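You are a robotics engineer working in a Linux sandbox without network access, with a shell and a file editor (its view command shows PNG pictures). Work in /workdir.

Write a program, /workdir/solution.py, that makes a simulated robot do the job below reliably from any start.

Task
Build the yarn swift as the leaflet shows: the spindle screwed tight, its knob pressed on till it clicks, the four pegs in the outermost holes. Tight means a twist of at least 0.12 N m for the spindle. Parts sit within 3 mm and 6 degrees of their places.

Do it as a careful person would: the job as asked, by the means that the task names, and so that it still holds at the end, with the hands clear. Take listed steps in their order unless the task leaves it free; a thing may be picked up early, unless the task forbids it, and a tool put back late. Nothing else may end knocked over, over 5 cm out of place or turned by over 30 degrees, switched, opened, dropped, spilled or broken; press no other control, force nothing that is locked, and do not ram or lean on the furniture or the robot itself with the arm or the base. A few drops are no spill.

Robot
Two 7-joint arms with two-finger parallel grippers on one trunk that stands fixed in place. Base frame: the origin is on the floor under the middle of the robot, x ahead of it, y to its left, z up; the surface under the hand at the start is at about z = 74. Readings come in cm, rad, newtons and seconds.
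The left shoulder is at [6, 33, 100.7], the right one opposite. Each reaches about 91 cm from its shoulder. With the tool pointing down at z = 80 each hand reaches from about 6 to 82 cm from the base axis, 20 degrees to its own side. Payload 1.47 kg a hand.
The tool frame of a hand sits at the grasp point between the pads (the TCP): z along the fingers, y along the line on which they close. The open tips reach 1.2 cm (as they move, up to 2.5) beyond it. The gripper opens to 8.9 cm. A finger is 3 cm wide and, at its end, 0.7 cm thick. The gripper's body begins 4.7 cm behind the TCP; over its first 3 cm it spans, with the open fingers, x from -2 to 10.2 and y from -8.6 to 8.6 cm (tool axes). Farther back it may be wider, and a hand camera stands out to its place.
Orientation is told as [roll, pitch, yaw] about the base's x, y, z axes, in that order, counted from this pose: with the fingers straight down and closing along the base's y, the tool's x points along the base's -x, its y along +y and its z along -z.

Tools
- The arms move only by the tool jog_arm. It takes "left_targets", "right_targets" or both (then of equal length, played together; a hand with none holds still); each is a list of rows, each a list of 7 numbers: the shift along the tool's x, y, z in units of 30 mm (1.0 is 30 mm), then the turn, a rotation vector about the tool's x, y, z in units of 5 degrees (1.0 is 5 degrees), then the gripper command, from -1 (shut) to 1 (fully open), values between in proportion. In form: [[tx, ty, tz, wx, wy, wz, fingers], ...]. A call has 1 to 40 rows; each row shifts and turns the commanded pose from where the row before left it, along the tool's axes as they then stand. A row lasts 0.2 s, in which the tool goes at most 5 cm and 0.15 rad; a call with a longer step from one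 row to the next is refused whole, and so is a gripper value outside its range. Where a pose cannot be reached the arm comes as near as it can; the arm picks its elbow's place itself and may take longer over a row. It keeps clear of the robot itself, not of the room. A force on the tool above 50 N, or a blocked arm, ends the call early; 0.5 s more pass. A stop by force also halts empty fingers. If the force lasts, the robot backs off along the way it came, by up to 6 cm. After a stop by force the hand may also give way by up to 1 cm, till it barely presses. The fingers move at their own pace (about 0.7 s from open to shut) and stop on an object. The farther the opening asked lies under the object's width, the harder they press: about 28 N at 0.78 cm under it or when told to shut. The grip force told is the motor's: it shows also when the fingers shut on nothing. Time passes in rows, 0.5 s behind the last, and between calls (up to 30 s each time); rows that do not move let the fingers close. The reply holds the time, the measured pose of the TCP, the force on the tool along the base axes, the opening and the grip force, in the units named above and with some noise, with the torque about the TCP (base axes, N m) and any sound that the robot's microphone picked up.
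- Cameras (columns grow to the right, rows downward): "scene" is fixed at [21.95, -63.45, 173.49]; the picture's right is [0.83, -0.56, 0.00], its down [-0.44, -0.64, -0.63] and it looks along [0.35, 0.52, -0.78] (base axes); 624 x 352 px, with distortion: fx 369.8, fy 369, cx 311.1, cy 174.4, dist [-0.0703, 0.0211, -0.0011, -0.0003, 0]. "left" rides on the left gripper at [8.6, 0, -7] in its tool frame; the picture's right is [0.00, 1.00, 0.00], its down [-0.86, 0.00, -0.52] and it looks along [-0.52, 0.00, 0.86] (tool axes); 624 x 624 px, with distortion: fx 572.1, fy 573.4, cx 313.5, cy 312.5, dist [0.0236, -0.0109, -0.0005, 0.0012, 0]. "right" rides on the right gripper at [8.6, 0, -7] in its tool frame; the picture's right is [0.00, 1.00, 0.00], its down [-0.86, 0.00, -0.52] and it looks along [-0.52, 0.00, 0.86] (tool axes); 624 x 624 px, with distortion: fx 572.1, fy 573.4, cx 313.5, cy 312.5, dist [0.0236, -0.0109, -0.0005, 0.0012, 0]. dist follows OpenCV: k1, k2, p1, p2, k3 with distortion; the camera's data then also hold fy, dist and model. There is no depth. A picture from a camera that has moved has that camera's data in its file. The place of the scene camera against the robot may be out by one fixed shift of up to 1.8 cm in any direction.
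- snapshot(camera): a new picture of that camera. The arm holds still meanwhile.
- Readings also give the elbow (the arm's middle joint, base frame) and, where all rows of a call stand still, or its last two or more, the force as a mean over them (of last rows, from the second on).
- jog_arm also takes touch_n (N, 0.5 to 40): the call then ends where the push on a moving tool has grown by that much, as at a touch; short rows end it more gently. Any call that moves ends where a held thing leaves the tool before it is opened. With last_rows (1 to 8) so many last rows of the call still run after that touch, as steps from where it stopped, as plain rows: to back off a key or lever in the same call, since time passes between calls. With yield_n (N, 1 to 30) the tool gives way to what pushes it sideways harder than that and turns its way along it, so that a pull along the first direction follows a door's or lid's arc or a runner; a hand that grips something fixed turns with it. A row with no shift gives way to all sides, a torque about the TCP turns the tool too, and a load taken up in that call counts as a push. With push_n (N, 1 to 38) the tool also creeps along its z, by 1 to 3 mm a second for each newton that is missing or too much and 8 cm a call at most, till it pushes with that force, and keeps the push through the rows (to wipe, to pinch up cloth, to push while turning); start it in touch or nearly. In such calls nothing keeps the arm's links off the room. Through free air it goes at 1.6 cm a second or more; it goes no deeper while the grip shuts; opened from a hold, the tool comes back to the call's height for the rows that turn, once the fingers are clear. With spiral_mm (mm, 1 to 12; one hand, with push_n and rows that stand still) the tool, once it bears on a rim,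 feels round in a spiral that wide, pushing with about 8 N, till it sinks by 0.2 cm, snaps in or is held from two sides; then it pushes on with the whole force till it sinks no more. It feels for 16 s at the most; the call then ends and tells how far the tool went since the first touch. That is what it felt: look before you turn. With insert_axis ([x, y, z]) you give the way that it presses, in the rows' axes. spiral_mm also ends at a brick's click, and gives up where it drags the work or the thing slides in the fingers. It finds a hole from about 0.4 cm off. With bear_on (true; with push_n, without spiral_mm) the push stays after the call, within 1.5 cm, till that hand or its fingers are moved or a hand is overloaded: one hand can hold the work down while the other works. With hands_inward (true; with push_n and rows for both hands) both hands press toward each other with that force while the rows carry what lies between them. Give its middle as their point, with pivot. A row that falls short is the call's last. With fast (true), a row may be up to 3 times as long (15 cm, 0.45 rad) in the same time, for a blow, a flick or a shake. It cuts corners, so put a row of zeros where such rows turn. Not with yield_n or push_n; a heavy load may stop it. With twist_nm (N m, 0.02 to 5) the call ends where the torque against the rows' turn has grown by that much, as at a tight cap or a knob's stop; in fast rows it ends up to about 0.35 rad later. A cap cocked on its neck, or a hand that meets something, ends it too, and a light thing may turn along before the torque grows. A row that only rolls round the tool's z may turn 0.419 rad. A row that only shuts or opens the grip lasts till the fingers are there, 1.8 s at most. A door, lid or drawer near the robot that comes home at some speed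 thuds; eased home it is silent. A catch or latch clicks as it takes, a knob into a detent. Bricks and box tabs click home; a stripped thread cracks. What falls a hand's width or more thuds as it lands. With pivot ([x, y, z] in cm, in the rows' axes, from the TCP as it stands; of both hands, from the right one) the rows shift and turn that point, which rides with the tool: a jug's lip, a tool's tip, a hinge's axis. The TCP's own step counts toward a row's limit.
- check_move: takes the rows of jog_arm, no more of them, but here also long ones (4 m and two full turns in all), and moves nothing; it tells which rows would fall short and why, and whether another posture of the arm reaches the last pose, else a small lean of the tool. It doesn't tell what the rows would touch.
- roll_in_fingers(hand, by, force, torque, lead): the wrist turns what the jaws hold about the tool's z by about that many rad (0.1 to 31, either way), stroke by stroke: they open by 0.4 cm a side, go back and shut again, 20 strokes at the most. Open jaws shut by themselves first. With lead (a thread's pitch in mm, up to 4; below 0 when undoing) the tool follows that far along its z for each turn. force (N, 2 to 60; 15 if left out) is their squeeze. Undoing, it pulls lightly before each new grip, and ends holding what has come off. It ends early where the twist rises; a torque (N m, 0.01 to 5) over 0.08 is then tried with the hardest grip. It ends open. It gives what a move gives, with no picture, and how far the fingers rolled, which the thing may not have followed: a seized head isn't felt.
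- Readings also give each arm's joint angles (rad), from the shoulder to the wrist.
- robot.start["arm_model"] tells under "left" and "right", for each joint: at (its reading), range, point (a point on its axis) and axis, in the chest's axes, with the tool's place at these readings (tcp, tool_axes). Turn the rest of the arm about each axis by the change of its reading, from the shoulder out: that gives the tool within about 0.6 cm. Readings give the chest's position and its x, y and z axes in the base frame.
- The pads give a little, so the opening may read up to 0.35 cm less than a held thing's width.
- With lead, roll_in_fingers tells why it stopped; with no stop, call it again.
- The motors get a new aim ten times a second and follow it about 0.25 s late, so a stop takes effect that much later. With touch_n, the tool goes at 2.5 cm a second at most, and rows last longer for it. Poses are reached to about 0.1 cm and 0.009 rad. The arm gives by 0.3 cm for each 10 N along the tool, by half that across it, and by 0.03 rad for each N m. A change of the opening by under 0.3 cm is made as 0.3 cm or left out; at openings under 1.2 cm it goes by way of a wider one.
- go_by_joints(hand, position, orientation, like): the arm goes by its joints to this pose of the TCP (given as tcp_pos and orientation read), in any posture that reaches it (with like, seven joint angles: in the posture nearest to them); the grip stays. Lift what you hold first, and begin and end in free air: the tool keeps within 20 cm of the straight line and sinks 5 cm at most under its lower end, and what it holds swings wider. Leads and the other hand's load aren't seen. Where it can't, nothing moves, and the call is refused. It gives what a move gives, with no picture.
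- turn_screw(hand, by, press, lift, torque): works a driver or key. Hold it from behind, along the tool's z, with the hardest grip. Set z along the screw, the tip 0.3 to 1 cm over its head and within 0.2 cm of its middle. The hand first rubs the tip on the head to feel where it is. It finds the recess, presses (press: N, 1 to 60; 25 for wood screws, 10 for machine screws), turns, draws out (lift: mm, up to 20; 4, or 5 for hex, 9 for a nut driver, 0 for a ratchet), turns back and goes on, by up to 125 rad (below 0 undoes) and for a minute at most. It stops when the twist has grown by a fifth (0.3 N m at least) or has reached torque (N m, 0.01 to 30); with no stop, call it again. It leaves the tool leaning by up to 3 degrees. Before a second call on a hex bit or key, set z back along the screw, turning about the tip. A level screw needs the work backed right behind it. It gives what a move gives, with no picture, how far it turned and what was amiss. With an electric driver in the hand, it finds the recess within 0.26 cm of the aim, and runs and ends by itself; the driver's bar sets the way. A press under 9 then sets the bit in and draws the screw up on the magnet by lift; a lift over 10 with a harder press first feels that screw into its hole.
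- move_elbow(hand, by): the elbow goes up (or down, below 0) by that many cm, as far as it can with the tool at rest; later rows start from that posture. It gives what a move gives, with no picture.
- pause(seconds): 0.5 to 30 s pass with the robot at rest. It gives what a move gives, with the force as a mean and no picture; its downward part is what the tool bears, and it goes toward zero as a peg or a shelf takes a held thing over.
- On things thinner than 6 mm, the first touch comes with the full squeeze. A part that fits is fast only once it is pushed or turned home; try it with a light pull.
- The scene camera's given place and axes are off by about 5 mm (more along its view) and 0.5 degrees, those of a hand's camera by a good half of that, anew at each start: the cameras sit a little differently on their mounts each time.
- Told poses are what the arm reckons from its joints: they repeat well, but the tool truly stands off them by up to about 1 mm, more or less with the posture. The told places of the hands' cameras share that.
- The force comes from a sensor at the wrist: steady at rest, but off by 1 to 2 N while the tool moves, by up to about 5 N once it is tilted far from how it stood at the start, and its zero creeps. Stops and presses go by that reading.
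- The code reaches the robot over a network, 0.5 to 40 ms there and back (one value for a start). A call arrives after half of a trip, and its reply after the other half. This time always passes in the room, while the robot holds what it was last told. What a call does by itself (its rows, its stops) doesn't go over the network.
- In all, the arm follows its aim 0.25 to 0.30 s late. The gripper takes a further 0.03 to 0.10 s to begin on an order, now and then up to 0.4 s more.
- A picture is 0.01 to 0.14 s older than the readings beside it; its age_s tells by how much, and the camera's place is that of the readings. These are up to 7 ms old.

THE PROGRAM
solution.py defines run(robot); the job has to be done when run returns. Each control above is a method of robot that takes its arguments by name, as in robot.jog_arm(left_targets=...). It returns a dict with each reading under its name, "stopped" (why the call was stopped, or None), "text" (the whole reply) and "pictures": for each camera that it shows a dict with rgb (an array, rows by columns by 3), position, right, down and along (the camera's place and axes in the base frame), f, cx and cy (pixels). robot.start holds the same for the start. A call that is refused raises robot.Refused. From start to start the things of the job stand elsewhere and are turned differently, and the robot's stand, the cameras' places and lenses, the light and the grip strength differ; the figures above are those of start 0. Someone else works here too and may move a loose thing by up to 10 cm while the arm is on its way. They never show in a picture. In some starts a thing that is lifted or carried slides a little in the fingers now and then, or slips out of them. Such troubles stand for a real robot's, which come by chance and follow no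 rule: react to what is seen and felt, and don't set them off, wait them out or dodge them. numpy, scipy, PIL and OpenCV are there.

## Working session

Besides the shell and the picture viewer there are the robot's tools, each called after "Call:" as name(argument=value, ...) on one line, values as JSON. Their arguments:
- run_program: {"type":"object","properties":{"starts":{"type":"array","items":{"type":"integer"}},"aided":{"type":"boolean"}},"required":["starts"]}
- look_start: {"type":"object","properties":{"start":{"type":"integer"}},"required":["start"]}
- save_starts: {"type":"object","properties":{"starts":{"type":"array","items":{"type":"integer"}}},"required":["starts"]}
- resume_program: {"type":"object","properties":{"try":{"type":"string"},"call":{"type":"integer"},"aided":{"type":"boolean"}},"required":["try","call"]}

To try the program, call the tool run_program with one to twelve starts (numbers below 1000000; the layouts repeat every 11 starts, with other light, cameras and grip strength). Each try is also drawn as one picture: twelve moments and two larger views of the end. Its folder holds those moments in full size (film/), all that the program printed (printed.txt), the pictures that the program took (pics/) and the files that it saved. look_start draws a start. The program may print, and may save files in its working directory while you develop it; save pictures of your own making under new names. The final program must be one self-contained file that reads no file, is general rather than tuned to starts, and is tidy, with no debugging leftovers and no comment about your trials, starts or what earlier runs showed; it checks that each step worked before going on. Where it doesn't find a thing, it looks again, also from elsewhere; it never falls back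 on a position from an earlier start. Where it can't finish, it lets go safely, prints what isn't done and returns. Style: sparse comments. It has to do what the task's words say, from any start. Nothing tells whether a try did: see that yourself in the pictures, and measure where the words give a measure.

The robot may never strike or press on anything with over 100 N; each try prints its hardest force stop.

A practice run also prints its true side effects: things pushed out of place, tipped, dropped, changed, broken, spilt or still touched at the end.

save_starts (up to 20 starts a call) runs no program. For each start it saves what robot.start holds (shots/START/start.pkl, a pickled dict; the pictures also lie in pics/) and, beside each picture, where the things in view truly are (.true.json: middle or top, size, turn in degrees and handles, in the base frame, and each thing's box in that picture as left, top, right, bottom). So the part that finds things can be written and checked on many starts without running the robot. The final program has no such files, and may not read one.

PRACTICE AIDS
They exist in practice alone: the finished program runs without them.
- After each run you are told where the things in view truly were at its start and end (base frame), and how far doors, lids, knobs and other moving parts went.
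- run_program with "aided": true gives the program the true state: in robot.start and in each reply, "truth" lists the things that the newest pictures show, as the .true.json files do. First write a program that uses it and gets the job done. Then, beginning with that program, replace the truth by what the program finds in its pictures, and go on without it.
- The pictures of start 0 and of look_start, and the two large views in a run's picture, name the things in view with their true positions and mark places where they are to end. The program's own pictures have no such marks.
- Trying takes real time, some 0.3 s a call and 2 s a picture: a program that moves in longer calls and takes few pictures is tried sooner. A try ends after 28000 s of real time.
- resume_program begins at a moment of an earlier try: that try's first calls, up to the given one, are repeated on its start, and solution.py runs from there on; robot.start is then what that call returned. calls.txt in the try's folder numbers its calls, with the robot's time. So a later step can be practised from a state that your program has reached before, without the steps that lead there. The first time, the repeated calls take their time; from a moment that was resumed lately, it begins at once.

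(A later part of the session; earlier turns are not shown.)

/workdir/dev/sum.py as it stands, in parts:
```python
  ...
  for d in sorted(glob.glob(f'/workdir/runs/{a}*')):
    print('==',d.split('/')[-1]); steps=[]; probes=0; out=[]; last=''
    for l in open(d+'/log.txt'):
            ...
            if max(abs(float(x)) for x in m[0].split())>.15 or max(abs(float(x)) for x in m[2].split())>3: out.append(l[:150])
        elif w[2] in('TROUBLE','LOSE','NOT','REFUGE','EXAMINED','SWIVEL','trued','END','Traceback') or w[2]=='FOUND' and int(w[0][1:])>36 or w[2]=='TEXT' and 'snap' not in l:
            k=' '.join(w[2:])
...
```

Call:
run_program(starts=[24,25,33,34], aided=true)

```text
start 24: the program ran to its end; ended at 2012 s after 1128 calls; force stops 0; side effects: none; picture: runs/026_start24/film.png
truly, at the start (base frame, cm): cross foot middle [62.3, 31.7, 76.1], turned 101.0 degrees; glide washer middle [74.4, -11.0, 75.3], turned -132.0 degrees; blue swift arm middle [52.5, 19.5, 75.8], turned -90.0 degrees; white swift arm middle [56.5, -43.9, 75.7], turned 85.0 degrees; hub disc middle [65.4, -41.7, 75.3], turned -39.0 degrees; skein peg middle [65.4, 11.6, 79.7], turned -93.0 degrees; skein peg middle [80.7, -44.8, 78.8], turned -120.0 degrees; skein peg middle [64.4, -36.2, 79.7], turned -141.0 degrees; skein peg middle [87.5, -33.4, 75.1], turned 115.0 degrees; crank pin middle [70.4, 29.2, 78.0], turned -114.0 degrees; crank grip middle [81.2, 25.6, 76.7], turned 38.0 degrees; spindle middle [73.8, 11.8, 76.1], turned -106.0 degrees; spindle knob middle [68.4, -26.3, 76.1], turned -174.0 degrees; swift foot middle [65.0, -3.0, 76.1], turned -90.0 degrees; swift work board middle [65.0, -3.0, 75.4], turned -90.0 degrees
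truly, at the end (base frame, cm): cross foot middle [65.4, -3.2, 76.1], turned 179.0 degrees; glide washer middle [65.4, -3.3, 78.9], turned -107.0 degrees; blue swift arm middle [65.4, -3.2, 80.2], turned -31.0 degrees; white swift arm middle [65.4, -3.2, 80.2], turned -122.0 degrees; hub disc middle [65.4, -3.2, 81.5], turned 63.0 degrees; skein peg middle [73.7, 9.9, 84.3], turned -23.0 degrees; skein peg middle [52.1, 4.8, 84.3], turned -77.0 degrees; skein peg middle [59.6, -17.0, 76.0], turned 88.0 degrees; crank pin middle [63.1, -6.6, 82.0], turned -85.0 degrees; crank grip middle [62.0, -6.9, 82.1], turned -75.0 degrees; spindle knob middle [65.4, -3.2, 83.2], turned -143.0 degrees
Trying again: the spindle does not go in.
Trying again: the spindle does not go in.
Trying again: the spindle does not go in.
Trying again: the swift has moved.
Trying again: no way was found to handle the crank grip.
Trying again: no way was found to handle the crank grip.
Trying again: no way was found to handle the crank grip.
Trying again: no way was found to handle the crank grip.
Trying again: no way was found to handle the crank grip.
Trying again: no way was found to handle the crank grip.
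Trying again: no way was found to handle the crank grip.
Trying again: no way was found to handle the crank grip.
Trying again: no way was found to handle the crank grip.
Trying again: no way was found to handle the crank grip.
Trying again: no way was found to handle the crank grip.
Trying again: no way was found to handle the crank grip.
Stopped: a step failed time and again. Not done: crank grip.
calls 1128 real 3539 cpu 248

start 25: the program ran to its end; ended at 1281 s after 639 calls; force stops 0; side effects: none; picture: runs/026_start25/film.png
truly, at the start (base frame, cm): cross foot middle [62.5, 35.0, 76.1], turned -90.0 degrees; glide washer middle [66.9, -13.9, 75.7], turned 107.0 degrees; blue swift arm middle [52.5, 29.5, 75.8], turned -90.0 degrees; white swift arm middle [43.3, -14.3, 75.6], turned 34.0 degrees; hub disc middle [81.1, -20.9, 75.3], turned 108.0 degrees; skein peg middle [80.3, -8.7, 79.7], turned -96.0 degrees; skein peg middle [70.3, -23.8, 79.7], turned 68.0 degrees; skein peg middle [67.9, -30.0, 76.0], turned -90.0 degrees; skein peg middle [79.3, -29.1, 79.7], turned -177.0 degrees; crank pin middle [67.4, 47.6, 78.0], turned 19.0 degrees; crank grip middle [75.2, 38.0, 76.7], turned 2.0 degrees; spindle middle [76.7, 4.3, 76.1], turned 47.0 degrees; spindle knob middle [68.6, -36.8, 75.2], turned 128.0 degrees; swift foot middle [65.0, 7.0, 76.1], turned -90.0 degrees; swift work board middle [65.0, 7.0, 75.4], turned -90.0 degrees
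truly, at the end (base frame, cm): cross foot middle [65.0, 7.1, 76.1], turned -1.0 degrees; blue swift arm middle [65.1, 7.1, 80.2], turned -45.0 degrees; white swift arm middle [65.1, 7.0, 80.2], turned -136.0 degrees; hub disc middle [65.0, 7.1, 81.5], turned 155.0 degrees; skein peg middle [76.2, 17.8, 84.3], turned -91.0 degrees; skein peg middle [53.9, -3.7, 84.3], turned 84.0 degrees; skein peg middle [54.1, 18.0, 84.3], turned 177.0 degrees; skein peg middle [76.0, -3.9, 84.3], turned -150.0 degrees; crank pin middle [60.8, 2.9, 82.6], turned -17.0 degrees; crank grip middle [60.8, 2.9, 83.7], turned -99.0 degrees; spindle knob middle [65.1, 7.1, 83.3], turned -28.0 degrees
Trying again: the washer left the fingers.
The yarn swift is built.
calls 639 real 2098 cpu 154

start 33: the program ran to its end; ended at 1149 s after 554 calls; force stops 0; side effects: none; picture: runs/026_start33/film.png
truly, at the start (base frame, cm): cross foot middle [64.6, 30.6, 76.1], turned 80.0 degrees; glide washer middle [62.8, -19.2, 75.8], turned -37.0 degrees; blue swift arm middle [52.5, 19.5, 75.8], turned -90.0 degrees; white swift arm middle [52.0, -23.1, 75.8], turned 72.0 degrees; hub disc middle [68.7, -31.4, 75.3], turned 74.0 degrees; skein peg middle [78.9, -3.6, 79.7], turned -43.0 degrees; skein peg middle [70.0, -25.3, 79.7], turned 75.0 degrees; skein peg middle [79.0, -29.3, 79.7], turned 5.0 degrees; skein peg middle [68.4, -40.6, 79.7], turned -117.0 degrees; crank pin middle [74.4, 36.6, 78.0], turned 73.0 degrees; crank grip middle [78.8, 40.9, 75.8], turned 77.0 degrees; spindle middle [71.0, 9.8, 76.2], turned -13.0 degrees; spindle knob middle [62.5, -48.7, 75.2], turned 168.0 degrees; swift foot middle [65.0, -3.0, 76.1], turned -90.0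 degrees; swift work board middle [65.0, -3.0, 75.4], turned -90.0 degrees
truly, at the end (base frame, cm): cross foot middle [65.0, -3.0, 76.1], turned 2.0 degrees; blue swift arm middle [65.0, -3.1, 80.2], turned -43.0 degrees; white swift arm middle [65.0, -3.0, 80.2], turned -134.0 degrees; hub disc middle [65.1, -3.0, 81.5], turned 74.0 degrees; skein peg middle [75.8, 8.1, 84.3], turned -152.0 degrees; skein peg middle [54.3, -14.2, 84.3], turned 50.0 degrees; skein peg middle [76.5, -13.5, 84.3], turned 20.0 degrees; skein peg middle [53.6, 7.4, 84.3], turned -68.0 degrees; crank pin middle [60.9, -7.3, 82.6], turned 90.0 degrees; crank grip middle [60.8, -7.3, 83.7], turned 26.0 degrees; spindle knob middle [65.1, -3.0, 83.2], turned 122.0 degrees
The yarn swift is built.
calls 554 real 1784 cpu 155

start 34: the program ran to its end; ended at 919 s after 451 calls; force stops 1, the hardest at 50 N; side effects: none; picture: runs/026_start34/film.png
truly, at the start (base frame, cm): cross foot middle [62.5, 25.0, 76.1], turned -90.0 degrees; glide washer middle [75.1, -9.1, 75.3], turned -67.0 degrees; blue swift arm middle [52.5, 19.5, 75.8], turned -90.0 degrees; white swift arm middle [52.5, -25.5, 75.8], turned -90.0 degrees; hub disc middle [69.8, -34.3, 75.3], turned -147.0 degrees; skein peg middle [70.6, -21.2, 79.7], turned 99.0 degrees; skein peg middle [64.0, -25.3, 76.1], turned -1.0 degrees; skein peg middle [68.0, -26.3, 79.7], turned -89.0 degrees; skein peg middle [68.9, -42.8, 79.7], turned -48.0 degrees; crank pin middle [70.7, 33.8, 78.0], turned -105.0 degrees; crank grip middle [67.2, 28.8, 76.7], turned 107.0 degrees; spindle middle [71.4, 6.6, 76.1], turned -176.0 degrees; spindle knob middle [81.1, -36.8, 76.1], turned -1.0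 degrees; swift foot middle [65.0, -3.0, 76.1], turned -90.0 degrees; swift work board middle [65.0, -3.0, 75.4], turned -90.0 degrees
truly, at the end (base frame, cm): cross foot middle [64.7, -3.0, 76.1], turned -180.0 degrees; blue swift arm middle [64.7, -3.0, 80.2], turned -45.0 degrees; white swift arm middle [64.7, -3.0, 80.2], turned -135.0 degrees; hub disc middle [64.7, -2.9, 81.5], turned -76.0 degrees; skein peg middle [75.7, 7.9, 84.3], turned 150.0 degrees; skein peg middle [75.6, -14.0, 84.3], turned -83.0 degrees; skein peg middle [53.0, 7.3, 85.3], turned 15.0 degrees; crank pin middle [70.7, 33.8, 78.0], turned -105.0 degrees; crank grip middle [67.2, 28.8, 76.7], turned 107.0 degrees; spindle knob middle [64.7, -2.9, 83.2], turned 32.0 degrees
Trying again: no way was found to handle the peg.
Trying again: no way was found to handle the peg.
Trying again: no way was found to handle the peg.
Trying again: no way was found to handle the peg.
Trying again: no way was found to handle the peg.
Trying again: no way was found to handle the peg.
Trying again: no way was found to handle the peg.
Trying again: no way was found to handle the peg.
Trying again: no way was found to handle the peg.
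Trying again: no way was found to handle the peg.
Trying again: no way was found to handle the peg.
Trying again: no way was found to handle the peg.
Trying again: no way was found to handle the peg.
Stopped: a step failed time and again. Not done: peg, peg, crank pin, crank grip.
calls 451 real 1706 cpu 170
```

```bash
cd /workdir && python3 dev/sum.py 026
```

```text
== 026_start24
cross_foot#39/2 spindle#60v/3tttttttTT washer#737 blue_arm#761 white_arm#783 hub_disc#805 knob#826v! peg#954 peg#977 peg#996 peg#1014v crank_pin#1056 crank_grip#1077/2
#39 FOUND foot [64.9 -2.98 76.13] tilt 0 q0.68
#39 FOUND blue arm [52.42 19.5 75.79] tilt 0 q0.77
#39 FOUND white arm [ 56.33 -43.92 75.81] tilt 3 q0.77
#39 FOUND cross foot [62.26 31.71 76.08] tilt 0 q0.91
#39 FOUND peg [ 87.51 -33.38 75.11] tilt 92 q0.78
#39 FOUND peg [ 80.59 -44.86 78.81] tilt 0 q0.78
#39 FOUND peg [ 64.25 -36.18 79.75] tilt 0 q0.76
#39 FOUND peg [65.36 11.61 79.7 ] tilt 0 q0.74
#39 FOUND washer [ 74.32 -10.92 75.34] tilt 0 q0.79
#39 FOUND hub disc [ 65.25 -41.71 75.33] tilt 0 q0.74
#39 FOUND knob [ 68.27 -26.27 76.07] tilt 0 q0.84
#39 FOUND crank grip [81.18 25.62 76.68] tilt 1 q0.79
#39 FOUND spindle [73.73 11.91 76.19] tilt 103 q0.68
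#39 FOUND crank pin [70.35 29.22 77.98] tilt 0 q0.68
#113 NOT IN off [ 0.1 -0.15 1.74]
#153 NOT IN off [ 0.15 -0.09 1.76]
#217 NOT IN off [0.31 0. 1.73]
#217 TROUBLE in leave : the spindle does not go in
#217 REFUGE board [35.28 -0.27 76.17]
#267 NOT IN off [-0.03 -0.18 1.77]
#307 NOT IN off [ 0.14 -0.13 1.75]
#385 NOT IN off [ 0.35 -0.03 1.77]
#385 TROUBLE in leave : the spindle does not go in
#385 REFUGE board [35.28 -0.27 76.17]
#437 NOT IN off [ 0.03 -0.18 1.71]
#474 NOT IN off [ 0.18 -0.13 1.73]
#543 NOT IN off [0.27 0.06 1.77]
#543 TROUBLE in leave : the spindle does not go in
#543 REFUGE board [35.28 -0.27 76.17]
#607 1540s   hold spindle mid [ 0.08  0.   -0.21] origin [ 0.09 -0.01 -0.2 ] rot [-0.1 -0.2 -0.2] q0.70  |err [-0.07  0.05  0.3 ] tilt 102.9/103
#832 EXAMINED [ 68.35 -26.12 76.46] |err [-0.05 0.18 0.36] tilt 49.1/0
#841 2540s   hold knob mid [-0.3   0.    0.39] origin [-0.3   0.    0.39] rot [-0. -0. -0.] q0.49  |err [-0.06 -0.59  0.17] tilt 25.0/24
#857 EXAMINED [42.06 -2.51 75.54] |err [-0.14 0.39 0.34] tilt 48.0/0
#869 2615s   hold knob mid [-0.38 -0.01  0.52] origin [-0.37 -0.01  0.51] rot [0.  0.4 0. ] q0.64  |err [ 0.05  0.39 -0.07] tilt 25.8/23
#887 EXAMINED [42.39 -2.94 75.53] |err [-0.21 -0.34 0.33] tilt 50.7/0
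#899 2710s   hold knob mid [-0.51 -0.01  0.58] origin [-0.51 -0.01  0.59] rot [ 0.  -0.2  0. ] q0.56  |err [ 0.06  0.61 -0.14] tilt 24.9/26
#916 EXAMINED [42.41 -2.86 75.52] |err [-0.19 -0.26 0.32] tilt 50.4/0
#920 LOSE knob [42.41 -2.86 75.52]
#920 FOUND knob [42.58 -2.81 75.15] tilt 0 q0.56
#937 TROUBLE in inspect : the swift has moved
#988 3023s   hold peg mid [-0.13  0.02  0.4 ] origin [-0.05  0.03  0.4 ] rot [-0.2  1.   0. ] q0.77  |err [-0.2  -0.21 -0.02] tilt 1.0/1
#1127 LOSE crank grip [61.19 -7.2 83.76]
#1127 FOUND crank grip [61.8 -6.7 82.17] tilt 95 q0.69
#1127 TROUBLE in take : no way was found to handle the crank grip
#1127 TROUBLE in bring : a step failed time and again
== 026_start25
cross_foot#39 spindle#39 spindle#110v/3tttttttTT washer#229 blue_arm#265 white_arm#291 hub_disc#315 knob#337v/4! peg#496 peg#516 peg#535 peg#553/2 crank_pin#579/5 crank_grip#614
#39 FOUND foot [64.99 7. 76.1 ] tilt 0 q0.72
#39 FOUND blue arm [52.42 29.45 75.8 ] tilt 0 q0.84
#39 FOUND white arm [ 43.25 -14.34 75.61] tilt 2 q0.76
#39 FOUND cross foot [62.41 34.96 76.08] tilt 0 q0.91
#39 FOUND peg [ 67.99 -30.02 76.01] tilt 92 q0.84
#39 FOUND peg [80.35 -8.68 79.71] tilt 0 q0.82
#39 FOUND peg [ 70.33 -23.81 79.71] tilt 0 q0.81
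#39 FOUND peg [ 79.37 -29.11 79.71] tilt 0 q0.77
#39 FOUND washer [ 66.88 -13.91 75.68] tilt 10 q0.83
#39 FOUND hub disc [ 81.13 -20.88 75.31] tilt 0 q0.75
#39 FOUND knob [ 68.67 -36.78 75.25] tilt 123 q0.80
#39 FOUND crank grip [75.16 37.96 76.69] tilt 0 q0.87
#39 FOUND spindle [76.69 4.22 76.19] tilt 103 q0.80
#39 FOUND crank pin [67.32 47.55 78.01] tilt 1 q0.78
#61 LOSE spindle [42.49 6.92 75.37]
#61 FOUND spindle [42.71 6.8 75.29] tilt 103 q0.70
#70 254s   hold spindle mid [-0.19 -0.    0.01] origin [-0.18  0.01  0.03] rot [ 0.1 -0.3  0.1] q0.75  |err [-0.06 -0.13 -0.05] tilt 102.6/102
#82 LOSE cross foot [62.41 34.96 76.08]
#88 FOUND cross foot [59.01 28.23 76.09] tilt 0 q0.91
#120 384s   hold spindle mid [-0.31  0.    0.19] origin [-0.31  0.01  0.19] rot [ 0.1 -0.   0.1] q0.65  |err [-0.1  -0.06 -0.16] tilt 102.9/104
#239 LOSE washer [68.75 -4.4 84.09]
#239 TROUBLE in glide : the washer left the fingers
#247 FOUND washer [68.36 -6.93 75.31] tilt 1 q0.79
#304 1081s   hold white arm mid [-0.17 -0.   -0.12] origin [-0.18 -0.   -0.12] rot [-0.1 -0.3 -0. ] q0.84  |err [ 0.02  0.02 -0.1 ] tilt 0.2/1 dyaw 0.
#343 EXAMINED [ 68.65 -36.76 75.27] |err [0.05 0.04 0.07] tilt 122.1/122
#370 EXAMINED [58.49 13.93 82.47] |err [-0.11 -0.17 0.07] tilt 44.6/78
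#379 1320s   hold knob mid [-0.4  0.   0.2] origin [-0.4  0.   0.2] rot [-0.   0.1 -0. ] q0.47  |err [-0.26  0.16 -0.21] tilt 25.2/58
#388 LOSE knob [42.46 6.91 75.37]
#388 FOUND knob [44.13 5.28 75.19] tilt 146 q0.73
#394 EXAMINED [44.1 5.28 75.19] |err [ 0. -0.12 -0.01] tilt 135.2/143
#424 EXAMINED [58.35 0.22 82.35] |err [-0.05 -0.08 -0.05] tilt 81.6/83
#437 1460s   hold knob mid [-0.29  0.01  0.21] origin [-0.29  0.01  0.22] rot [-0.   0.2 -0.1] q0.74  |err [ 0.06  0.   -0.3 ] tilt 24.9/27
#444 LOSE knob [42.44 6.98 75.33]
#444 FOUND knob [41.53 6.79 75.14] tilt 0 q0.61
#451 EXAMINED [41.49 6.78 75.12] |err [-0.11 0.08 -0.08] tilt 0.0/0
#462 1518s   hold knob mid [-0.18  0.    0.01] origin [-0.18  0.    0.01] rot [ 0.   0.1 -0. ] q0.68  |err [-0.11 -0.06 -0.2 ] tilt 0.5/1
#506 1635s   hold peg mid [-0.42  0.    0.28] origin [-0.42  0.    0.28] rot [ 0. -0. -0.] q0.40  |err [ 0.08 -0.11 -0.5 ] tilt 0.3/0
#574 TEXT heard: pop stopped in row 10 (right hand): the force on the tool changed by as much as was asked; the commande
#638 trued True foot [65. 7.06 74.9 ] -90.6 facing -89.9 rotor -45.0 []
#639 2098s END pics 150 cpu 154
== 026_start33
cross_foot#39 spindle#61v/4tttttttTT washer#181 blue_arm#209 white_arm#231 hub_disc#253 knob#275v! peg#369 peg#389/2 peg#409 peg#431 crank_pin#452 crank_grip#474 peg#500
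#39 FOUND foot [64.86 -2.96 76.11] tilt 0 q0.82
#39 FOUND blue arm [52.34 19.54 75.79] tilt 0 q0.74
#39 FOUND white arm [ 51.81 -23.03 75.84] tilt 0 q0.71
#39 FOUND cross foot [64.48 30.63 76.07] tilt 0 q0.87
#39 FOUND peg [ 68.21 -40.55 79.71] tilt 0 q0.83
#39 FOUND peg [78.8 -3.55 79.73] tilt 0 q0.78
#39 FOUND peg [ 69.84 -25.23 79.7 ] tilt 0 q0.73
#39 FOUND peg [ 78.84 -29.25 79.71] tilt 0 q0.72
#39 FOUND washer [ 62.62 -19.15 75.8 ] tilt 14 q0.86
#39 FOUND hub disc [ 68.49 -31.35 75.32] tilt 0 q0.83
#39 FOUND knob [ 62.24 -48.66 75.2 ] tilt 147 q0.71
#39 FOUND crank grip [78.68 40.91 75.8 ] tilt 0 q0.80
#39 FOUND spindle [70.77 9.88 76.21] tilt 103 q0.79
#39 FOUND crank pin [74.28 36.63 78. ] tilt 1 q0.67
#65 LOSE spindle [70.77 9.88 76.21]
#65 FOUND spindle [70.91 10.48 76.19] tilt 103 q0.69
#81 LOSE spindle [37.79 -2.95 75.27]
#81 FOUND spindle [38.13 -2.67 75.29] tilt 103 q0.70
#185 LOSE hub disc [ 68.52 -31.38 75.32]
#191 FOUND hub disc [ 68.51 -31.35 75.32] tilt 0 q0.82
#281 EXAMINED [ 62.23 -48.63 75.21] |err [-0.27 0.07 0.01] tilt 146.0/143
#310 EXAMINED [58.18 3.64 82.4 ] |err [-0.12 -0.06 0. ] tilt 80.2/79
#330 LOSE knob [42.4 -2.97 75.43]
#337 FOUND knob [41.82 -3.59 75.15] tilt 0 q0.71
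#343 EXAMINED [41.79 -3.58 75.16] |err [-0.11 -0.08 -0.04] tilt 0.0/0
#492 TEXT heard: thud
#500 LOSE peg [77.06 6.68 84.35]
#500 trued True foot [64.91 -2.99 74.91] -88.0 facing -90.0 rotor -51.6 ['peg']
#508 FOUND peg [75.31 12.41 75.99] tilt 92 q0.88
#536 SWIVEL blue arm 8.779210173535994
#548 trued False foot [64.95 -2.97 74.91] -87.5 facing -90.0 rotor -42.7 []
#553 trued True foot [64.9 -3.01 74.91] -87.9 facing -90.0 rotor -43.8 []
#554 1784s END pics 136 cpu 155
== 026_start34
cross_foot#47/6 spindle#102v/2tttttttTT washer#219s blue_arm#241 white_arm#263 hub_disc#284 knob#308/4! peg#357/2 peg#377/2 peg#399/2
#39 FOUND foot [64.86 -2.82 76.07] tilt 0 q0.69
#39 FOUND blue arm [52.32 19.7 75.8 ] tilt 0 q0.83
#39 FOUND white arm [ 52.33 -25.29 75.83] tilt 0 q0.80
#39 FOUND cross foot [62.32 25.21 76.09] tilt 0 q0.93
#39 FOUND peg [ 68.73 -42.61 79.68] tilt 0 q0.86
#39 FOUND peg [ 63.82 -25.11 76.09] tilt 89 q0.83
#39 FOUND peg [ 70.46 -21. 79.69] tilt 0 q0.82
#39 FOUND washer [74.96 -8.89 75.29] tilt 0 q0.82
#39 FOUND hub disc [ 69.63 -34.08 75.29] tilt 1 q0.74
#39 FOUND knob [ 80.94 -36.61 76.03] tilt 0 q0.83
#39 FOUND crank grip [67.08 29. 76.7 ] tilt 0 q0.81
#39 FOUND spindle [71.36 6.89 76.18] tilt 103 q0.78
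#39 FOUND crank pin [70.56 34.03 78.02] tilt 1 q0.75
#47 FOUND peg [ 67.88 -26.12 80.05] tilt 1 q0.86
#79 NOT IN off [ 0.05 -0.17 2.72]
#122 LOSE spindle [37.88 -2.8 75.35]
#122 FOUND spindle [38.45 -3.08 75.29] tilt 103 q0.62
#314 EXAMINED [ 80.94 -36.63 76.04] |err [-0.16 0.17 -0.06] tilt 0.0/0
#413 1501s   hold peg mid [-0.02  0.06  0.17] origin [-0.02  0.12  0.17] rot [-0.8  0.   0. ] q0.78  |err [-0.25 -0.05 -0.21] tilt 0.8/1
#422 LOSE peg [53.24 7.98 84.76]
#450 FOUND peg [82.7 0.79 75.1 ] tilt 92 q0.39
#450 TROUBLE in take : no way was found to handle the peg
#450 TROUBLE in bring : a step failed time and again
#451 1706s END pics 98 cpu 170
```

```bash
cd /workdir && sed -i 's/int(w\[0\]\[1:\])>36/int(w[0][1:])>39/; s/steps=\[\]; probes/steps=[""]; probes/' dev/sum.py; cat > dev/lg.py <<'E'
import sys,glob,re
d=glob.glob(f'/workdir/runs/{sys.argv[1]}*')[0]
for r in sys.argv[2:]:
  a,b=map(int,r.split('-'))
  for l in open(d+'/log.txt'):
    if l.startswith('#') and a<=int(l.split()[0][1:])<=b:
        w=l.split(); l=' '.join([w[0]]+w[2:]); l=re.sub(r"jog_arm \w+ ","",l).replace("'touch_n': ","t").replace('[ ','[').replace(' ]',']'); l=re.sub(r" origin \[[^\]]*\]","",l); print(l[:150])
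E
python3 dev/lg.py 026_start24 60-118 690-737 | grep -v "truth\|t3.5"
```

```text
#60 inspect left 1 offset [-0.08 0.07 0.] cross foot q0.89 at [65.07 -2.87 76.1] |err [-0.03 0.03 0.] tilt 0.1/0 dyaw -0.2
#60 TIGHTEN
#60 BRING spindle [73.73 11.91 76.19] 1
#60 plan spindle 8.7 left w1.4 c0.3 lean7u yaw125 -> board via
#64 inspect left 2 offset [-0.02 -0. 0.01] spindle q0.80 at [73.73 11.91 76.16] |err [-0.07 0.11 0.06] tilt 102.9/103
#64 plan spindle 9.1 left w1.4 c0.8 lean7u yaw125 -> board via
#68 taken w 1.37 grip 26.2
#70 hold spindle mid [0. -0.01 0.] rot [0. 0. 0.] q0.51 |err [-0.05 0.09 -0.01] tilt 103.0/103
#72 hold spindle mid [-0. -0. -0.] rot [-0. -0. 0.] q0.50 |err [-0.04 0.09 0.01] tilt 102.7/102
#72 inspect left 2 offset [-0.07 -0.03 0.] foot |err [-0.07 0.06 0.03] tilt 0.0/0 dyaw -0.1
#72 insert lean7u yaw135 told seat [39.6 -4.51 76.9]
#77 4 {t3} row 4 : TOUCH p [39.65 -4.51 76.87] F [0. -0.2 -0.1] T [0.03, 0.02, 0.0] w 1.37
#77 inserted off [0.05 0. -0.03]
#81 inspect left 1 offset [-0.07 -0. 0.] spindle q0.72 at [37.99 -2.93 75.28] |err [-0.11 0.07 0.08] tilt 103.0/103
#81 plan spindle 3.8 right w1.4 c1.5 lean53u yaw-45 -> foot goal
#86 inspect right 2 offset [-0.1 -0.04 0.] spindle q0.73 at [37.99 -2.93 75.27] |err [-0.11 0.07 0.07] tilt 103.0/103
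#86 plan spindle 2.3 right w1.4 c1.5 lean53u yaw-45 -> foot goal
#91 taken w 1.37 grip 25.9
#94 hold spindle mid [-0.02 0.02 -0.01] rot [-0.4 -0.3 0.4] q0.55 |err [-0.03 0.17 0.16] tilt 0.8/1
#96 hold spindle mid [0. 0. -0.01] rot [0. 0.3 -0.1] q0.50 |err [0.02 0.17 0.26] tilt 0.5/1
#96 inspect right 2 offset [-0.1 -0.07 -0.01] foot |err [-0.08 0.56 0.03] tilt 0.0/0 dyaw -0.6
#96 insert lean50d yaw106 told seat [65.71 -4.59 82.19]
#99 11 {t3} row 4 : TOUCH p [65.73 -4.62 83.65] F [-0.1 -0.3 0.8] T [-0.01, -0.01, 0.0] w 1.37
#105 13 {t3} row 7 : TOUCH p [65.91 -4.51 83.64] F [0.1 -0.2 0.4] T [0.04, 0.01, 0.01] w 1.37
#109 13 {t3} row 6 : TOUCH p [65.55 -4.51 83.62] F [0. -0.1 0.3] T [0.03, 0.0, 0.0] w 1.37
#112 12 {t3} row 6 : TOUCH p [65.82 -4.75 83.64] F [0.2 0.1 0.6] T [-0.02, 0.0, 0.03] w 1.37
#113 NOT IN off [0.1 -0.15 1.74]
#115 hold spindle mid [0. -0. -0.01] rot [0.1 0.1 -0.1] q0.54 |err [-0.11 0.21 0.15] tilt 0.1/0
#117 hold spindle mid [0. -0. -0.01] rot [0.1 0.2 -0.1] q0.50 |err [0.01 0.2 0.22] tilt 0.3/0
#117 inspect right 2 offset [-0.09 0.01 -0.01] foot |err [-0.08 0.66 0.03] tilt 0.0/0 dyaw -0.2
#117 insert lean50d yaw105 told seat [65.7 -4.57 82.18]
#694 18 {'push_n': 7, 'twist_nm': 0.09} p [65.34 -2.72 80.27] F [-1.8 1.6 5.7] T [0.05, -0.01, 0.01] w 2.96
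#702 18 {'push_n': 7, 'twist_nm': 0.09} p [65.31 -2.78 80.2] F [-3.3 -0.9 7.2] T [0.19, 0.03, -0.03] w 2.96
#709 39 {'push_n': 7, 'twist_nm': 0.09} p [65.39 -2.58 80.21] F [-0.5 2. 6.8] T [0.05, 0.05, -0.03] w 2.96
#717 39 {'push_n': 7, 'twist_nm': 0.09} p [65.32 -2.63 80.21] F [-1.1 2. 5.9] T [0.07, 0.06, 0.01] w 2.96
#725 39 {'push_n': 7, 'twist_nm': 0.09} row 26 : the torque grew by the amount asked; the p [65.44 -2.73 80.19] F [0. -0.2 -0.5] T [0.03, 0.09, -0.06]
#730 40 {'push_n': 7, 'twist_nm': 0.19} row 12 : the torque grew by the amount asked; the p [65.29 -2.89 80.28] F [-0.5 0. 0.5] T [0.02, -0.03, 0.03] 
#737 inspect right 2 offset [-0.17 0.12 -0.] spindle q0.66 at [65.24 -2.92 79.23] |err [-0.06 0.08 0.03] tilt 0.5/0
#737 BRING washer [74.56 -11.01 75.32] 1
#737 plan washer 1.1 right w4.1 c0.8 lean20u yaw-165 -> spindle goal
```

```bash
cd /workdir; wc -l src/*; cat src/a_head.py src/b_shapes.py src/c_world.py
```

```text
   104 src/a_head.py
   210 src/b_shapes.py
    78 src/c_world.py
   243 src/d_arm.py
   220 src/e_sight.py
   280 src/f_find.py
   201 src/g_plan.py
   282 src/h_cell.py
   436 src/i_job.py
  2054 total
"""Builds the yarn swift of the leaflet with two arms and their hand cameras. Lengths are in cm."""
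import contextlib
import copy
import functools
import itertools

import cv2
import numpy as np
from scipy.optimize import linprog
from scipy.spatial.transform import Rotation

DEG = np.pi / 180
X, Y, Z = np.eye(3)
TOOL_DOWN = np.diag([-1.0, 1.0, -1.0])
TABLE, BOARD_TOP, ABOVE_PEGS = 74.0, 74.9, 85.3
TABLE_MIDDLE, TABLE_HALF = np.array([65.0, 0.0]), np.array([36.0, 66.0])
OPEN, LINK_RADIUS = 8.9, 6.0
LIKELY, SURE = 0.3, 0.55


# ---------------------------------------------------------------- geometry

def unit(v):
    return v / np.maximum(np.linalg.norm(v, axis=-1, keepdims=True), 1e-12)


def norm(v):
    return np.linalg.norm(v, axis=-1)


def turn(vector):
    return Rotation.from_rotvec(vector).as_matrix()


def turn_of(matrix):
    return Rotation.from_matrix(matrix).as_rotvec()


def angle(a, b):
    return np.arccos(np.clip(np.sum(unit(a) * unit(b), axis=-1), -1, 1))


def swing(a, b):
    """The shortest turn that takes direction a to b."""
    axis = np.cross(a, b)
    if norm(axis) < 1e-9:
        axis = np.cross(a, X if abs(a[0]) < 0.9 else Y)
    return turn(unit(axis) * angle(a, b))


def wrap(a, period=2 * np.pi):
    return (a + period / 2) % period - period / 2


def heading(yaw):
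    return np.array([np.cos(yaw), np.sin(yaw), 0.0])


class Pose:
    def __init__(self, p=(0, 0, 0), R=None):
        self.p = np.array(p, float)
        self.R = np.eye(3) if R is None else np.array(R, float)

    def __matmul__(self, other):
        return Pose(self(other.p), self.R @ other.R)

    def __call__(self, points):
        return np.asarray(points) @ self.R.T + self.p

    def local(self, points):
        return (np.asarray(points) - self.p) @ self.R

    def inv(self):
        return Pose(-self.R.T @ self.p, self.R.T)

    def moved(self, shift):
        return Pose(self.p + shift, self.R)

    def back(self, distance):
        return self.moved(-distance * self.axis)

    def turned(self, R, about):
        return Pose(about + R @ (self.p - about), R @ self.R)

    def toward(self, other, share):
        return Pose(self.p + share * (other.p - self.p), turn(share * turn_of(other.R @ self.R.T)) @ self.R)

    def gap(self, other):
        return norm(self.p - other.p), norm(turn_of(self.R @ other.R.T))

    @property
    def axis(self):
        return self.R[:, 2]

    @property
    def yaw(self):
        return np.arctan2(self.R[1, 0], self.R[0, 0])


def level(p, yaw=0.0):
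    return Pose(p, turn(Z * yaw))


CAMERA = Pose([8.64, 0, -7], turn(-Y * np.arcsin(0.51716)) @ turn(Z * np.pi / 2))


# ---------------------------------------------------------------- shapes

class Solid:
    """A shape made from a flat outline (counter-clockwise), with its edges, skin and distance field."""
    CELL = 0.025

    def __init__(self, outline, paints):
        self.outline = np.array(outline, float)
        count = len(self.outline)
        self.paints = [paints] * count if isinstance(paints, str) else paints
        self.runs = np.roll(self.outline, -1, 0) - self.outline
        self.normals = unit(self.runs[:, ::-1] * [1, -1])
        before = np.roll(self.normals, 1, 0)
        self.convex = before[:, 0] * self.normals[:, 1] - before[:, 1] * self.normals[:, 0] > 1e-6
        self._edges, self._skin = [], []

    def add_edges(self, points, tangent, one, other, paint):
        rows = np.broadcast_arrays(points, tangent, one, other)
        self._edges.append([r.reshape(-1, 3) for r in rows] + [np.full(rows[0].size // 3, PAINTS.index(paint))])

    def add_skin(self, points, normal, paint):
        rows = np.broadcast_arrays(points, normal)
        self._skin.append([r.reshape(-1, 3) for r in rows] + [np.full(rows[0].size // 3, PAINTS.index(paint))])

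    def along(self, i, spacing):
        count = int(np.ceil(norm(self.runs[i]) / spacing))
        return self.outline[i] + self.runs[i] * ((np.arange(count) + 0.5) / count)[:, None]

    def finish(self, outlines):
        self.points, self.tangents, self.one, self.other, self.paint = map(np.concatenate, zip(*self._edges))
        self.skin, self.skin_normals, self.skin_paint = map(np.concatenate, zip(*self._skin))
        self.sharp = np.sum(self.one * self.other, 1) < 0.5
        self.low, self.high = self.points.min(0), self.points.max(0)
        self.middle, self.radius = (self.low + self.high) / 2, norm(self.high - self.low) / 2
        self.corners = np.array(list(itertools.product(*zip(self.low, self.high))))
        corners = np.concatenate(outlines)
        self.origin = corners.min(0) - 1.5
        mask = np.zeros(np.ceil((corners.max(0) + 1.5 - self.origin) / self.CELL).astype(int)[::-1], np.uint8)
        for outline in outlines:
            cv2.fillPoly(mask, [np.round((outline - self.origin) / self.CELL * 16).astype(np.int32)], 1, shift=4)
        outside, inside = (cv2.distanceTransform(m, cv2.DIST_L2, 5) for m in (1 - mask, mask))
        self.field = (outside - inside + mask) * self.CELL

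    def balls(self):
        """Balls (x, y, z, radius) that cover the solid."""
        counts = np.ceil((self.high - self.low) / (0.7 if self.round else 1.1)).astype(int)
        cell = (self.high - self.low) / counts
        centres = self.low + cell * (np.indices(counts).reshape(3, -1).T + 0.5)
        centres = centres[self.distance(centres) < 0.3 * cell.max()]
        return np.c_[centres, np.full(len(centres), 0.7 * cell.max())]

    def flat_distance(self, a, b):
        cell = (np.stack([a, b], -1) - self.origin) / self.CELL
        near = np.clip(np.round(cell), 0, np.array(self.field.shape[::-1]) - 1).astype(int)
        beyond = np.maximum(norm(cell - near) - 1, 0) * self.CELL
        return self.field[near[..., 1], near[..., 0]] + beyond

    def contour(self, eye, creases=True):
        """Which edge samples may show from the eye, and which of those lie on the silhouette."""
        sight = eye - self.points
        one, other = np.sum(sight * self.one, 1) > 0, np.sum(sight * self.other, 1) > 0
        index = np.flatnonzero((one != other) | (one & self.sharp & creases))
        return index, (one != other)[index]

    def hides(self, points, eye, margin):
        """Whether the solid, grown by margin, lies between the points and the eye."""
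        ray = unit(eye - points) + 1e-9
        a, b = (self.low - 0.2 - points) / ray, (self.high + 0.2 - points) / ray
        enter = np.maximum(np.minimum(a, b).max(1), 0.1 + 3 * max(margin, 0))
        leave = np.minimum(np.maximum(a, b).min(1), norm(eye - points))
        hidden = np.zeros(len(points), bool)
        i = np.flatnonzero(leave > enter)
        if len(i):
            steps = enter[i, None] + (leave - enter)[i, None] * np.linspace(0, 1, 20)
            hidden[i] = (self.distance(points[i, None] + ray[i, None] * steps[..., None]) < margin).any(1)
        return hidden


class Lathe(Solid):
    """An outline of (radius, height) spun about z."""
    round = True

    def __init__(self, outline, paints, facets=48):
        super().__init__(outline, paints)
        phi = np.arange(facets) * 2 * np.pi / facets

        def spin(flat, at):
            flat = np.atleast_2d(flat)[:, None]
            return np.stack(np.broadcast_arrays(flat[..., 0] * np.cos(at), flat[..., 0] * np.sin(at), flat[..., 1]), -1)

        half = np.pi / facets
        for i, (corner, run, normal) in enumerate(zip(self.outline, self.runs, self.normals)):
            if corner[0] > 0 and self.convex[i]:
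                at = phi if corner[0] > 0.75 else phi[::2]
                self.add_edges(spin(corner, at), spin([1, 0], at + np.pi / 2), spin(self.normals[i - 1], at),
                               spin(normal, at), self.paints[i])
            if corner[0] + run[0] / 2 > 0:
                self.add_skin(spin(self.along(i, 0.35), phi[::3]), spin(normal, phi[::3]), self.paints[i])
                if abs(run[1]) > 0:
                    self.add_edges(spin(self.along(i, 0.15), phi), spin(unit(run), phi), spin(normal, phi - half),
                                   spin(normal, phi + half), self.paints[i])
        self.finish([self.outline, self.outline * [-1, 1]])

    def distance(self, points):
        return self.flat_distance(np.hypot(points[..., 0], points[..., 1]), points[..., 2])


class Prism(Solid):
    """An outline in (x, z) drawn out along y, with bores (x, radius, bottom, top) along z."""
    round = False

    def __init__(self, outline, width, paint, bores=(), spacing=0.3):
        super().__init__(outline, paint)
        self.half, self.bores = width / 2, bores

        def lift(flat, y=0.0):
            flat = np.atleast_2d(flat)[:, None]
            return np.stack(np.broadcast_arrays(flat[..., 0], np.atleast_1d(y), flat[..., 1]), -1)

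        count = int(np.ceil(width / spacing))
        across = (np.arange(count) + 0.5) * width / count - self.half
        for i, (corner, run, normal) in enumerate(zip(self.outline, self.runs, self.normals)):
            if self.convex[i]:
                self.add_edges(lift(corner, across), Y, lift(self.normals[i - 1]), lift(normal), paint)
            self.add_skin(lift(self.along(i, 2 * spacing), across[::2]), lift(normal), paint)
            for side in (-1, 1):
                self.add_edges(lift(self.along(i, spacing), side * self.half), lift(unit(run)), lift(normal),
                               side * Y, paint)
                self.add_skin(lift(self.along(i, 2 * spacing) - 0.1 * normal, side * self.half), side * Y, paint)
        out = np.array([heading(a) for a in np.arange(24) * np.pi / 12])
        for x, radius, bottom, top in bores:
            for z, normal in ((bottom, -Z), (top, Z)):
                self.add_edges([x, 0, z] + radius * out, np.cross(Z, out), -out, normal, paint)
        self.finish([self.outline])

    def distance(self, points):
        flat, side = self.flat_distance(points[..., 0], points[..., 2]), np.abs(points[..., 1]) - self.half
        distance = np.hypot(np.maximum(flat, 0), np.maximum(side, 0)) + np.minimum(np.maximum(flat, side), 0)
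        for x, radius, _, _ in self.bores:
            distance = np.maximum(distance, radius - np.hypot(points[..., 0] - x, points[..., 1]))
        return distance


def block(length, width, height, paint, bores=(), spacing=0.3):
    outline = [(-length / 2, 0), (length / 2, 0), (length / 2, height), (-length / 2, height)]
    return Prism(outline, width, paint, bores, spacing)


def lap_bar(length, width, height, paint, notch_up, bore, holes=()):
    a, n, h = length / 2, width / 2 + 0.03, height
    outline = [(-a, 0), (a, 0), (a, h), (n + 0.1, h), (n, h - 0.1), (n, h / 2), (-n, h / 2), (-n, h - 0.1),
               (-n - 0.1, h), (-a, h)]
    if not notch_up:
        outline = [(-x, h - z) for x, z in outline]
    bores = [(0, bore, 0, h / 2) if notch_up else (0, bore, h / 2, h)] + [(x, 0.54, 0, h) for x in holes]
    return Prism(outline, width, paint, bores)


def ring(outer, inner, height, paint):
    return Lathe([(inner, 0), (outer, 0), (outer, height), (inner, height)], paint)


def dome(radius, centre, start, count):
    return [(radius * np.sin(a), centre + radius * np.cos(a)) for a in np.linspace(start, 0, count)]


# The least and the most of log(red / green), log(blue / green) and log brightness against the grey board.
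COLOURS = {
    "wood": [(0.15, -0.47, 0.0), (0.29, -0.24, 1.4)],
    "dark": [(0.22, -0.42, -0.9), (0.46, -0.14, 0.5)],
    "blue": [(-0.75, 0.06, -0.9), (-0.3, 0.26, 1.4)],
    "white": [(-0.04, -0.13, 0.45), (0.09, 0.03, 1.4)],
    "yellow": [(0.05, -1.3, 0.0), (0.25, -0.68, 1.4)],
    "green": [(-0.8, -0.65, -0.8), (-0.38, -0.35, 0.9)],
    "pink": [(0.36, 0.05, 0.0), (0.68, 0.22, 1.4)],
    "red": [(0.65, -0.3, -0.6), (1.4, 0.0, 1.2)],
    "grey": [(-0.05, -0.06, -0.6), (0.05, 0.06, 0.35)],
    "steel": [(-0.06, -0.12, -0.8), (0.1, 0.06, 1.2)],
}
PAINTS = list(COLOURS)
PEG_HOLE, CRANK_HOLE, KNOB_CENTRE = 15.5, 6.0, 0.9 * Z
ARM_HOLES = [side * (PEG_HOLE - 3 * i) for side in (-1, 1) for i in range(3)]
SHAPES = {
    "foot": lap_bar(23, 3.6, 2.4, "dark", True, 0.4),
    "cross foot": lap_bar(23, 3.6, 2.4, "wood", False, 0.45),
    "blue arm": lap_bar(34, 3, 1.8, "blue", True, 0.73, ARM_HOLES),
    "white arm": lap_bar(34, 3, 1.8, "white", False, 0.73, ARM_HOLES + [CRANK_HOLE]),
    "washer": ring(2.07, 0.73, 0.8, "white"),
    "hub disc": ring(1.7, 0.73, 0.8, "yellow"),
    "spindle": Lathe([(0, 0), (0.27, 0), (0.37, 0.12), (0.37, 2.0), (1.5, 2.0), (1.5, 3.13), (1.43, 3.2), (0.7, 3.2),
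                      (0.7, 6.55), (0.58, 6.7), (0.45, 6.7), (0.45, 7.6), (0.35, 7.7), (0, 7.7)],
                     ["steel"] * 3 + ["wood"] * 11),
    "knob": Lathe([(0, 1.2), (0.48, 1.2), (0.48, 0)] + dome(1.4, 0.9, 2.27, 10), "green"),
    "peg": Lathe([(0, 0), (0.38, 0), (0.5, 0.15), (0.5, 1.5), (1.2, 1.5), (1.2, 1.9), (0.65, 2.45)]
                 + dome(1.0, 8.6, 2.43, 9), ["wood"] * 7 + ["pink"] * 9),
    "crank pin": Lathe([(0, 0), (0.38, 0), (0.5, 0.15), (0.5, 1.5), (0.9, 1.5), (0.9, 2.1), (0.4, 2.1), (0.4, 6.05),
                        (0.3, 6.2), (0, 6.2)], "wood"),
    "crank grip": Lathe([(0.46, 0), (0.8, 0), (1.05, 0.8), (1.05, 2.8), (0.8, 3.6), (0.46, 3.6)], "red"),
    "board": Prism([(-17, -1), (17, -1), (17, 0.9), (-17, 0.9)], 82, "grey", spacing=1.0),
    "long rack": block(22.5, 3.55, 2, "dark", [(x, 0.54, 0, 2) for x in (-9.45, -3.15, 3.15, 9.45)]),
    "short rack": block(10.9, 3.55, 2, "dark", [(3.75, 0.54, 0, 2), (-3.75, 0.45, 0, 2)]),
    "rail": block(4.8, 1, 0.6, "dark"),
    "dowel": Lathe([(0, 0), (0.35, 0), (0.35, 1.1), (0, 1.1)], "dark"),
    "leaflet": Prism([(0, 0), (19.3, 0), (14, 26.5), (13.5, 26.5)], 42, "white", spacing=1.0),
}
FIXTURES = [("long rack", 10.5, -27.45, 90), ("short rack", 10, 23.75, 90), ("dowel", 10, 35.4, 0)]
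FIXTURES += [("rail", -1.5, y, 0) for y in (-17.2, -19.8, -26.4, -28.6)]


# ---------------------------------------------------------------- things and room

class Trouble(Exception):
    """A step did not go as planned; the message tells what was seen or felt."""


class Moved(Trouble):
    """The swift was found away from where it had been."""


class Thing:
    def __init__(self, kind, pose, loose=True, shape=None):
        self.kind, self.shape, self.pose, self.loose = kind, shape or SHAPES[kind], pose, loose
        self.entry, self.station = 0.0, None

    def at(self, pose):
        return Thing(self.kind, pose, self.loose)

    @property
    def middle(self):
        return self.pose(self.shape.middle)


def clearance(centres, radii, things, cap=2.0):
    """The least gap between each set of balls (centres [..., ball, 3]) and the things or the table."""
    radii = np.broadcast_to(radii, centres.shape[:-1])
    gap = np.minimum(centres[..., 2] - TABLE - radii, cap)
    flat = centres.reshape(-1, 3)
    low, high = flat.min(0) - radii.max() - cap, flat.max(0) + radii.max() + cap
    for thing in things:
        box = thing.pose(thing.shape.corners)
        if (box.min(0) > high).any() or (box.max(0) < low).any():
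            continue
        near = centres[..., 2] - radii - box[:, 2].max() < gap
        local = thing.pose.local(centres[near])
        gap[near] = np.minimum(gap[near], thing.shape.distance(local) - radii[near])
    return gap.min(-1)


def finger_reach(width):
    """How far the fingertips stand beyond the TCP."""
    return np.sqrt(5.5 ** 2 - (width / 2 - 0.9) ** 2) - 2.94


@functools.lru_cache(None)
def hand_balls(width):
    """Balls (x, y, z, radius) that cover the hand in the tool frame; the fingers' come first."""
    y, z = width / 2, finger_reach(width)
    finger = [(x, y + 0.35, z - back, 0.35) for x in (-1.22, -0.6, 0, 0.6, 1.22) for back in np.arange(0.33, 4, 0.57)]
    finger += [(x, y + 0.35, z - 0.13, 0.13) for x in (-1.38, 1.38)]
    finger += [(x, y + 0.95, z - back, 0.45) for x in (-0.4, 0.4) for back in (1.4, 2.1, 2.8, 3.5, 4.2)]
    hinge = np.array([y + 1.0, z - 4.8])
    knuckle = np.array([np.interp(width, [0, 4.4, 8.9], at) for at in ([4.7, 6.4, 8.0], [-4.3, -5.3, -6.8])])
    finger += [(x, *(hinge + share * ([2.0, -6.8] - hinge)), 0.7) for x in (-0.9, 0.9) for share in (0, 0.4)]
    finger += [(0, *(hinge + share * (knuckle - hinge)), 1.1) for share in (0.4, 0.7, 1)]
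    body = [(x, y, -6.1, 1.7) for x in (-1.1, 1.1) for y in (-4.1, -2, 0, 2, 4.1)]
    body += [(0, y, -9.6, 3.5) for y in (-2.7, 0, 2.7)] + [(0, y, -13.8, 4.2) for y in (-1.9, 1.9)]
    body += [(0, 0, z, 4.7) for z in (-17.5, -21.5, -25.5)]
    body += [(9.0, 0, -8.1, 2.7), (6.3, 0, -10.0, 1.4), (4.5, 0, -11.2, 1.4), (-4.3, 0, -10.2, 2.9)]
    finger = np.array(finger)
    return np.concatenate([finger, finger * [1, -1, 1, 1], body])


def placed(balls, p, R):
    """The centres of balls that ride with many tool poses."""
    return p[:, None] + balls[..., :3] @ R.transpose(0, 2, 1)


def stack(poses):
    return np.array([pose.p for pose in poses]), np.array([pose.R for pose in poses])


def line(start, end, step=1.0, step_turn=0.08):
    distance, twist = start.gap(end)
    count = int(max(1, np.ceil(distance / step), np.ceil(twist / step_turn)))
    return [start.toward(end, (i + 1) / count) for i in range(count)]
```

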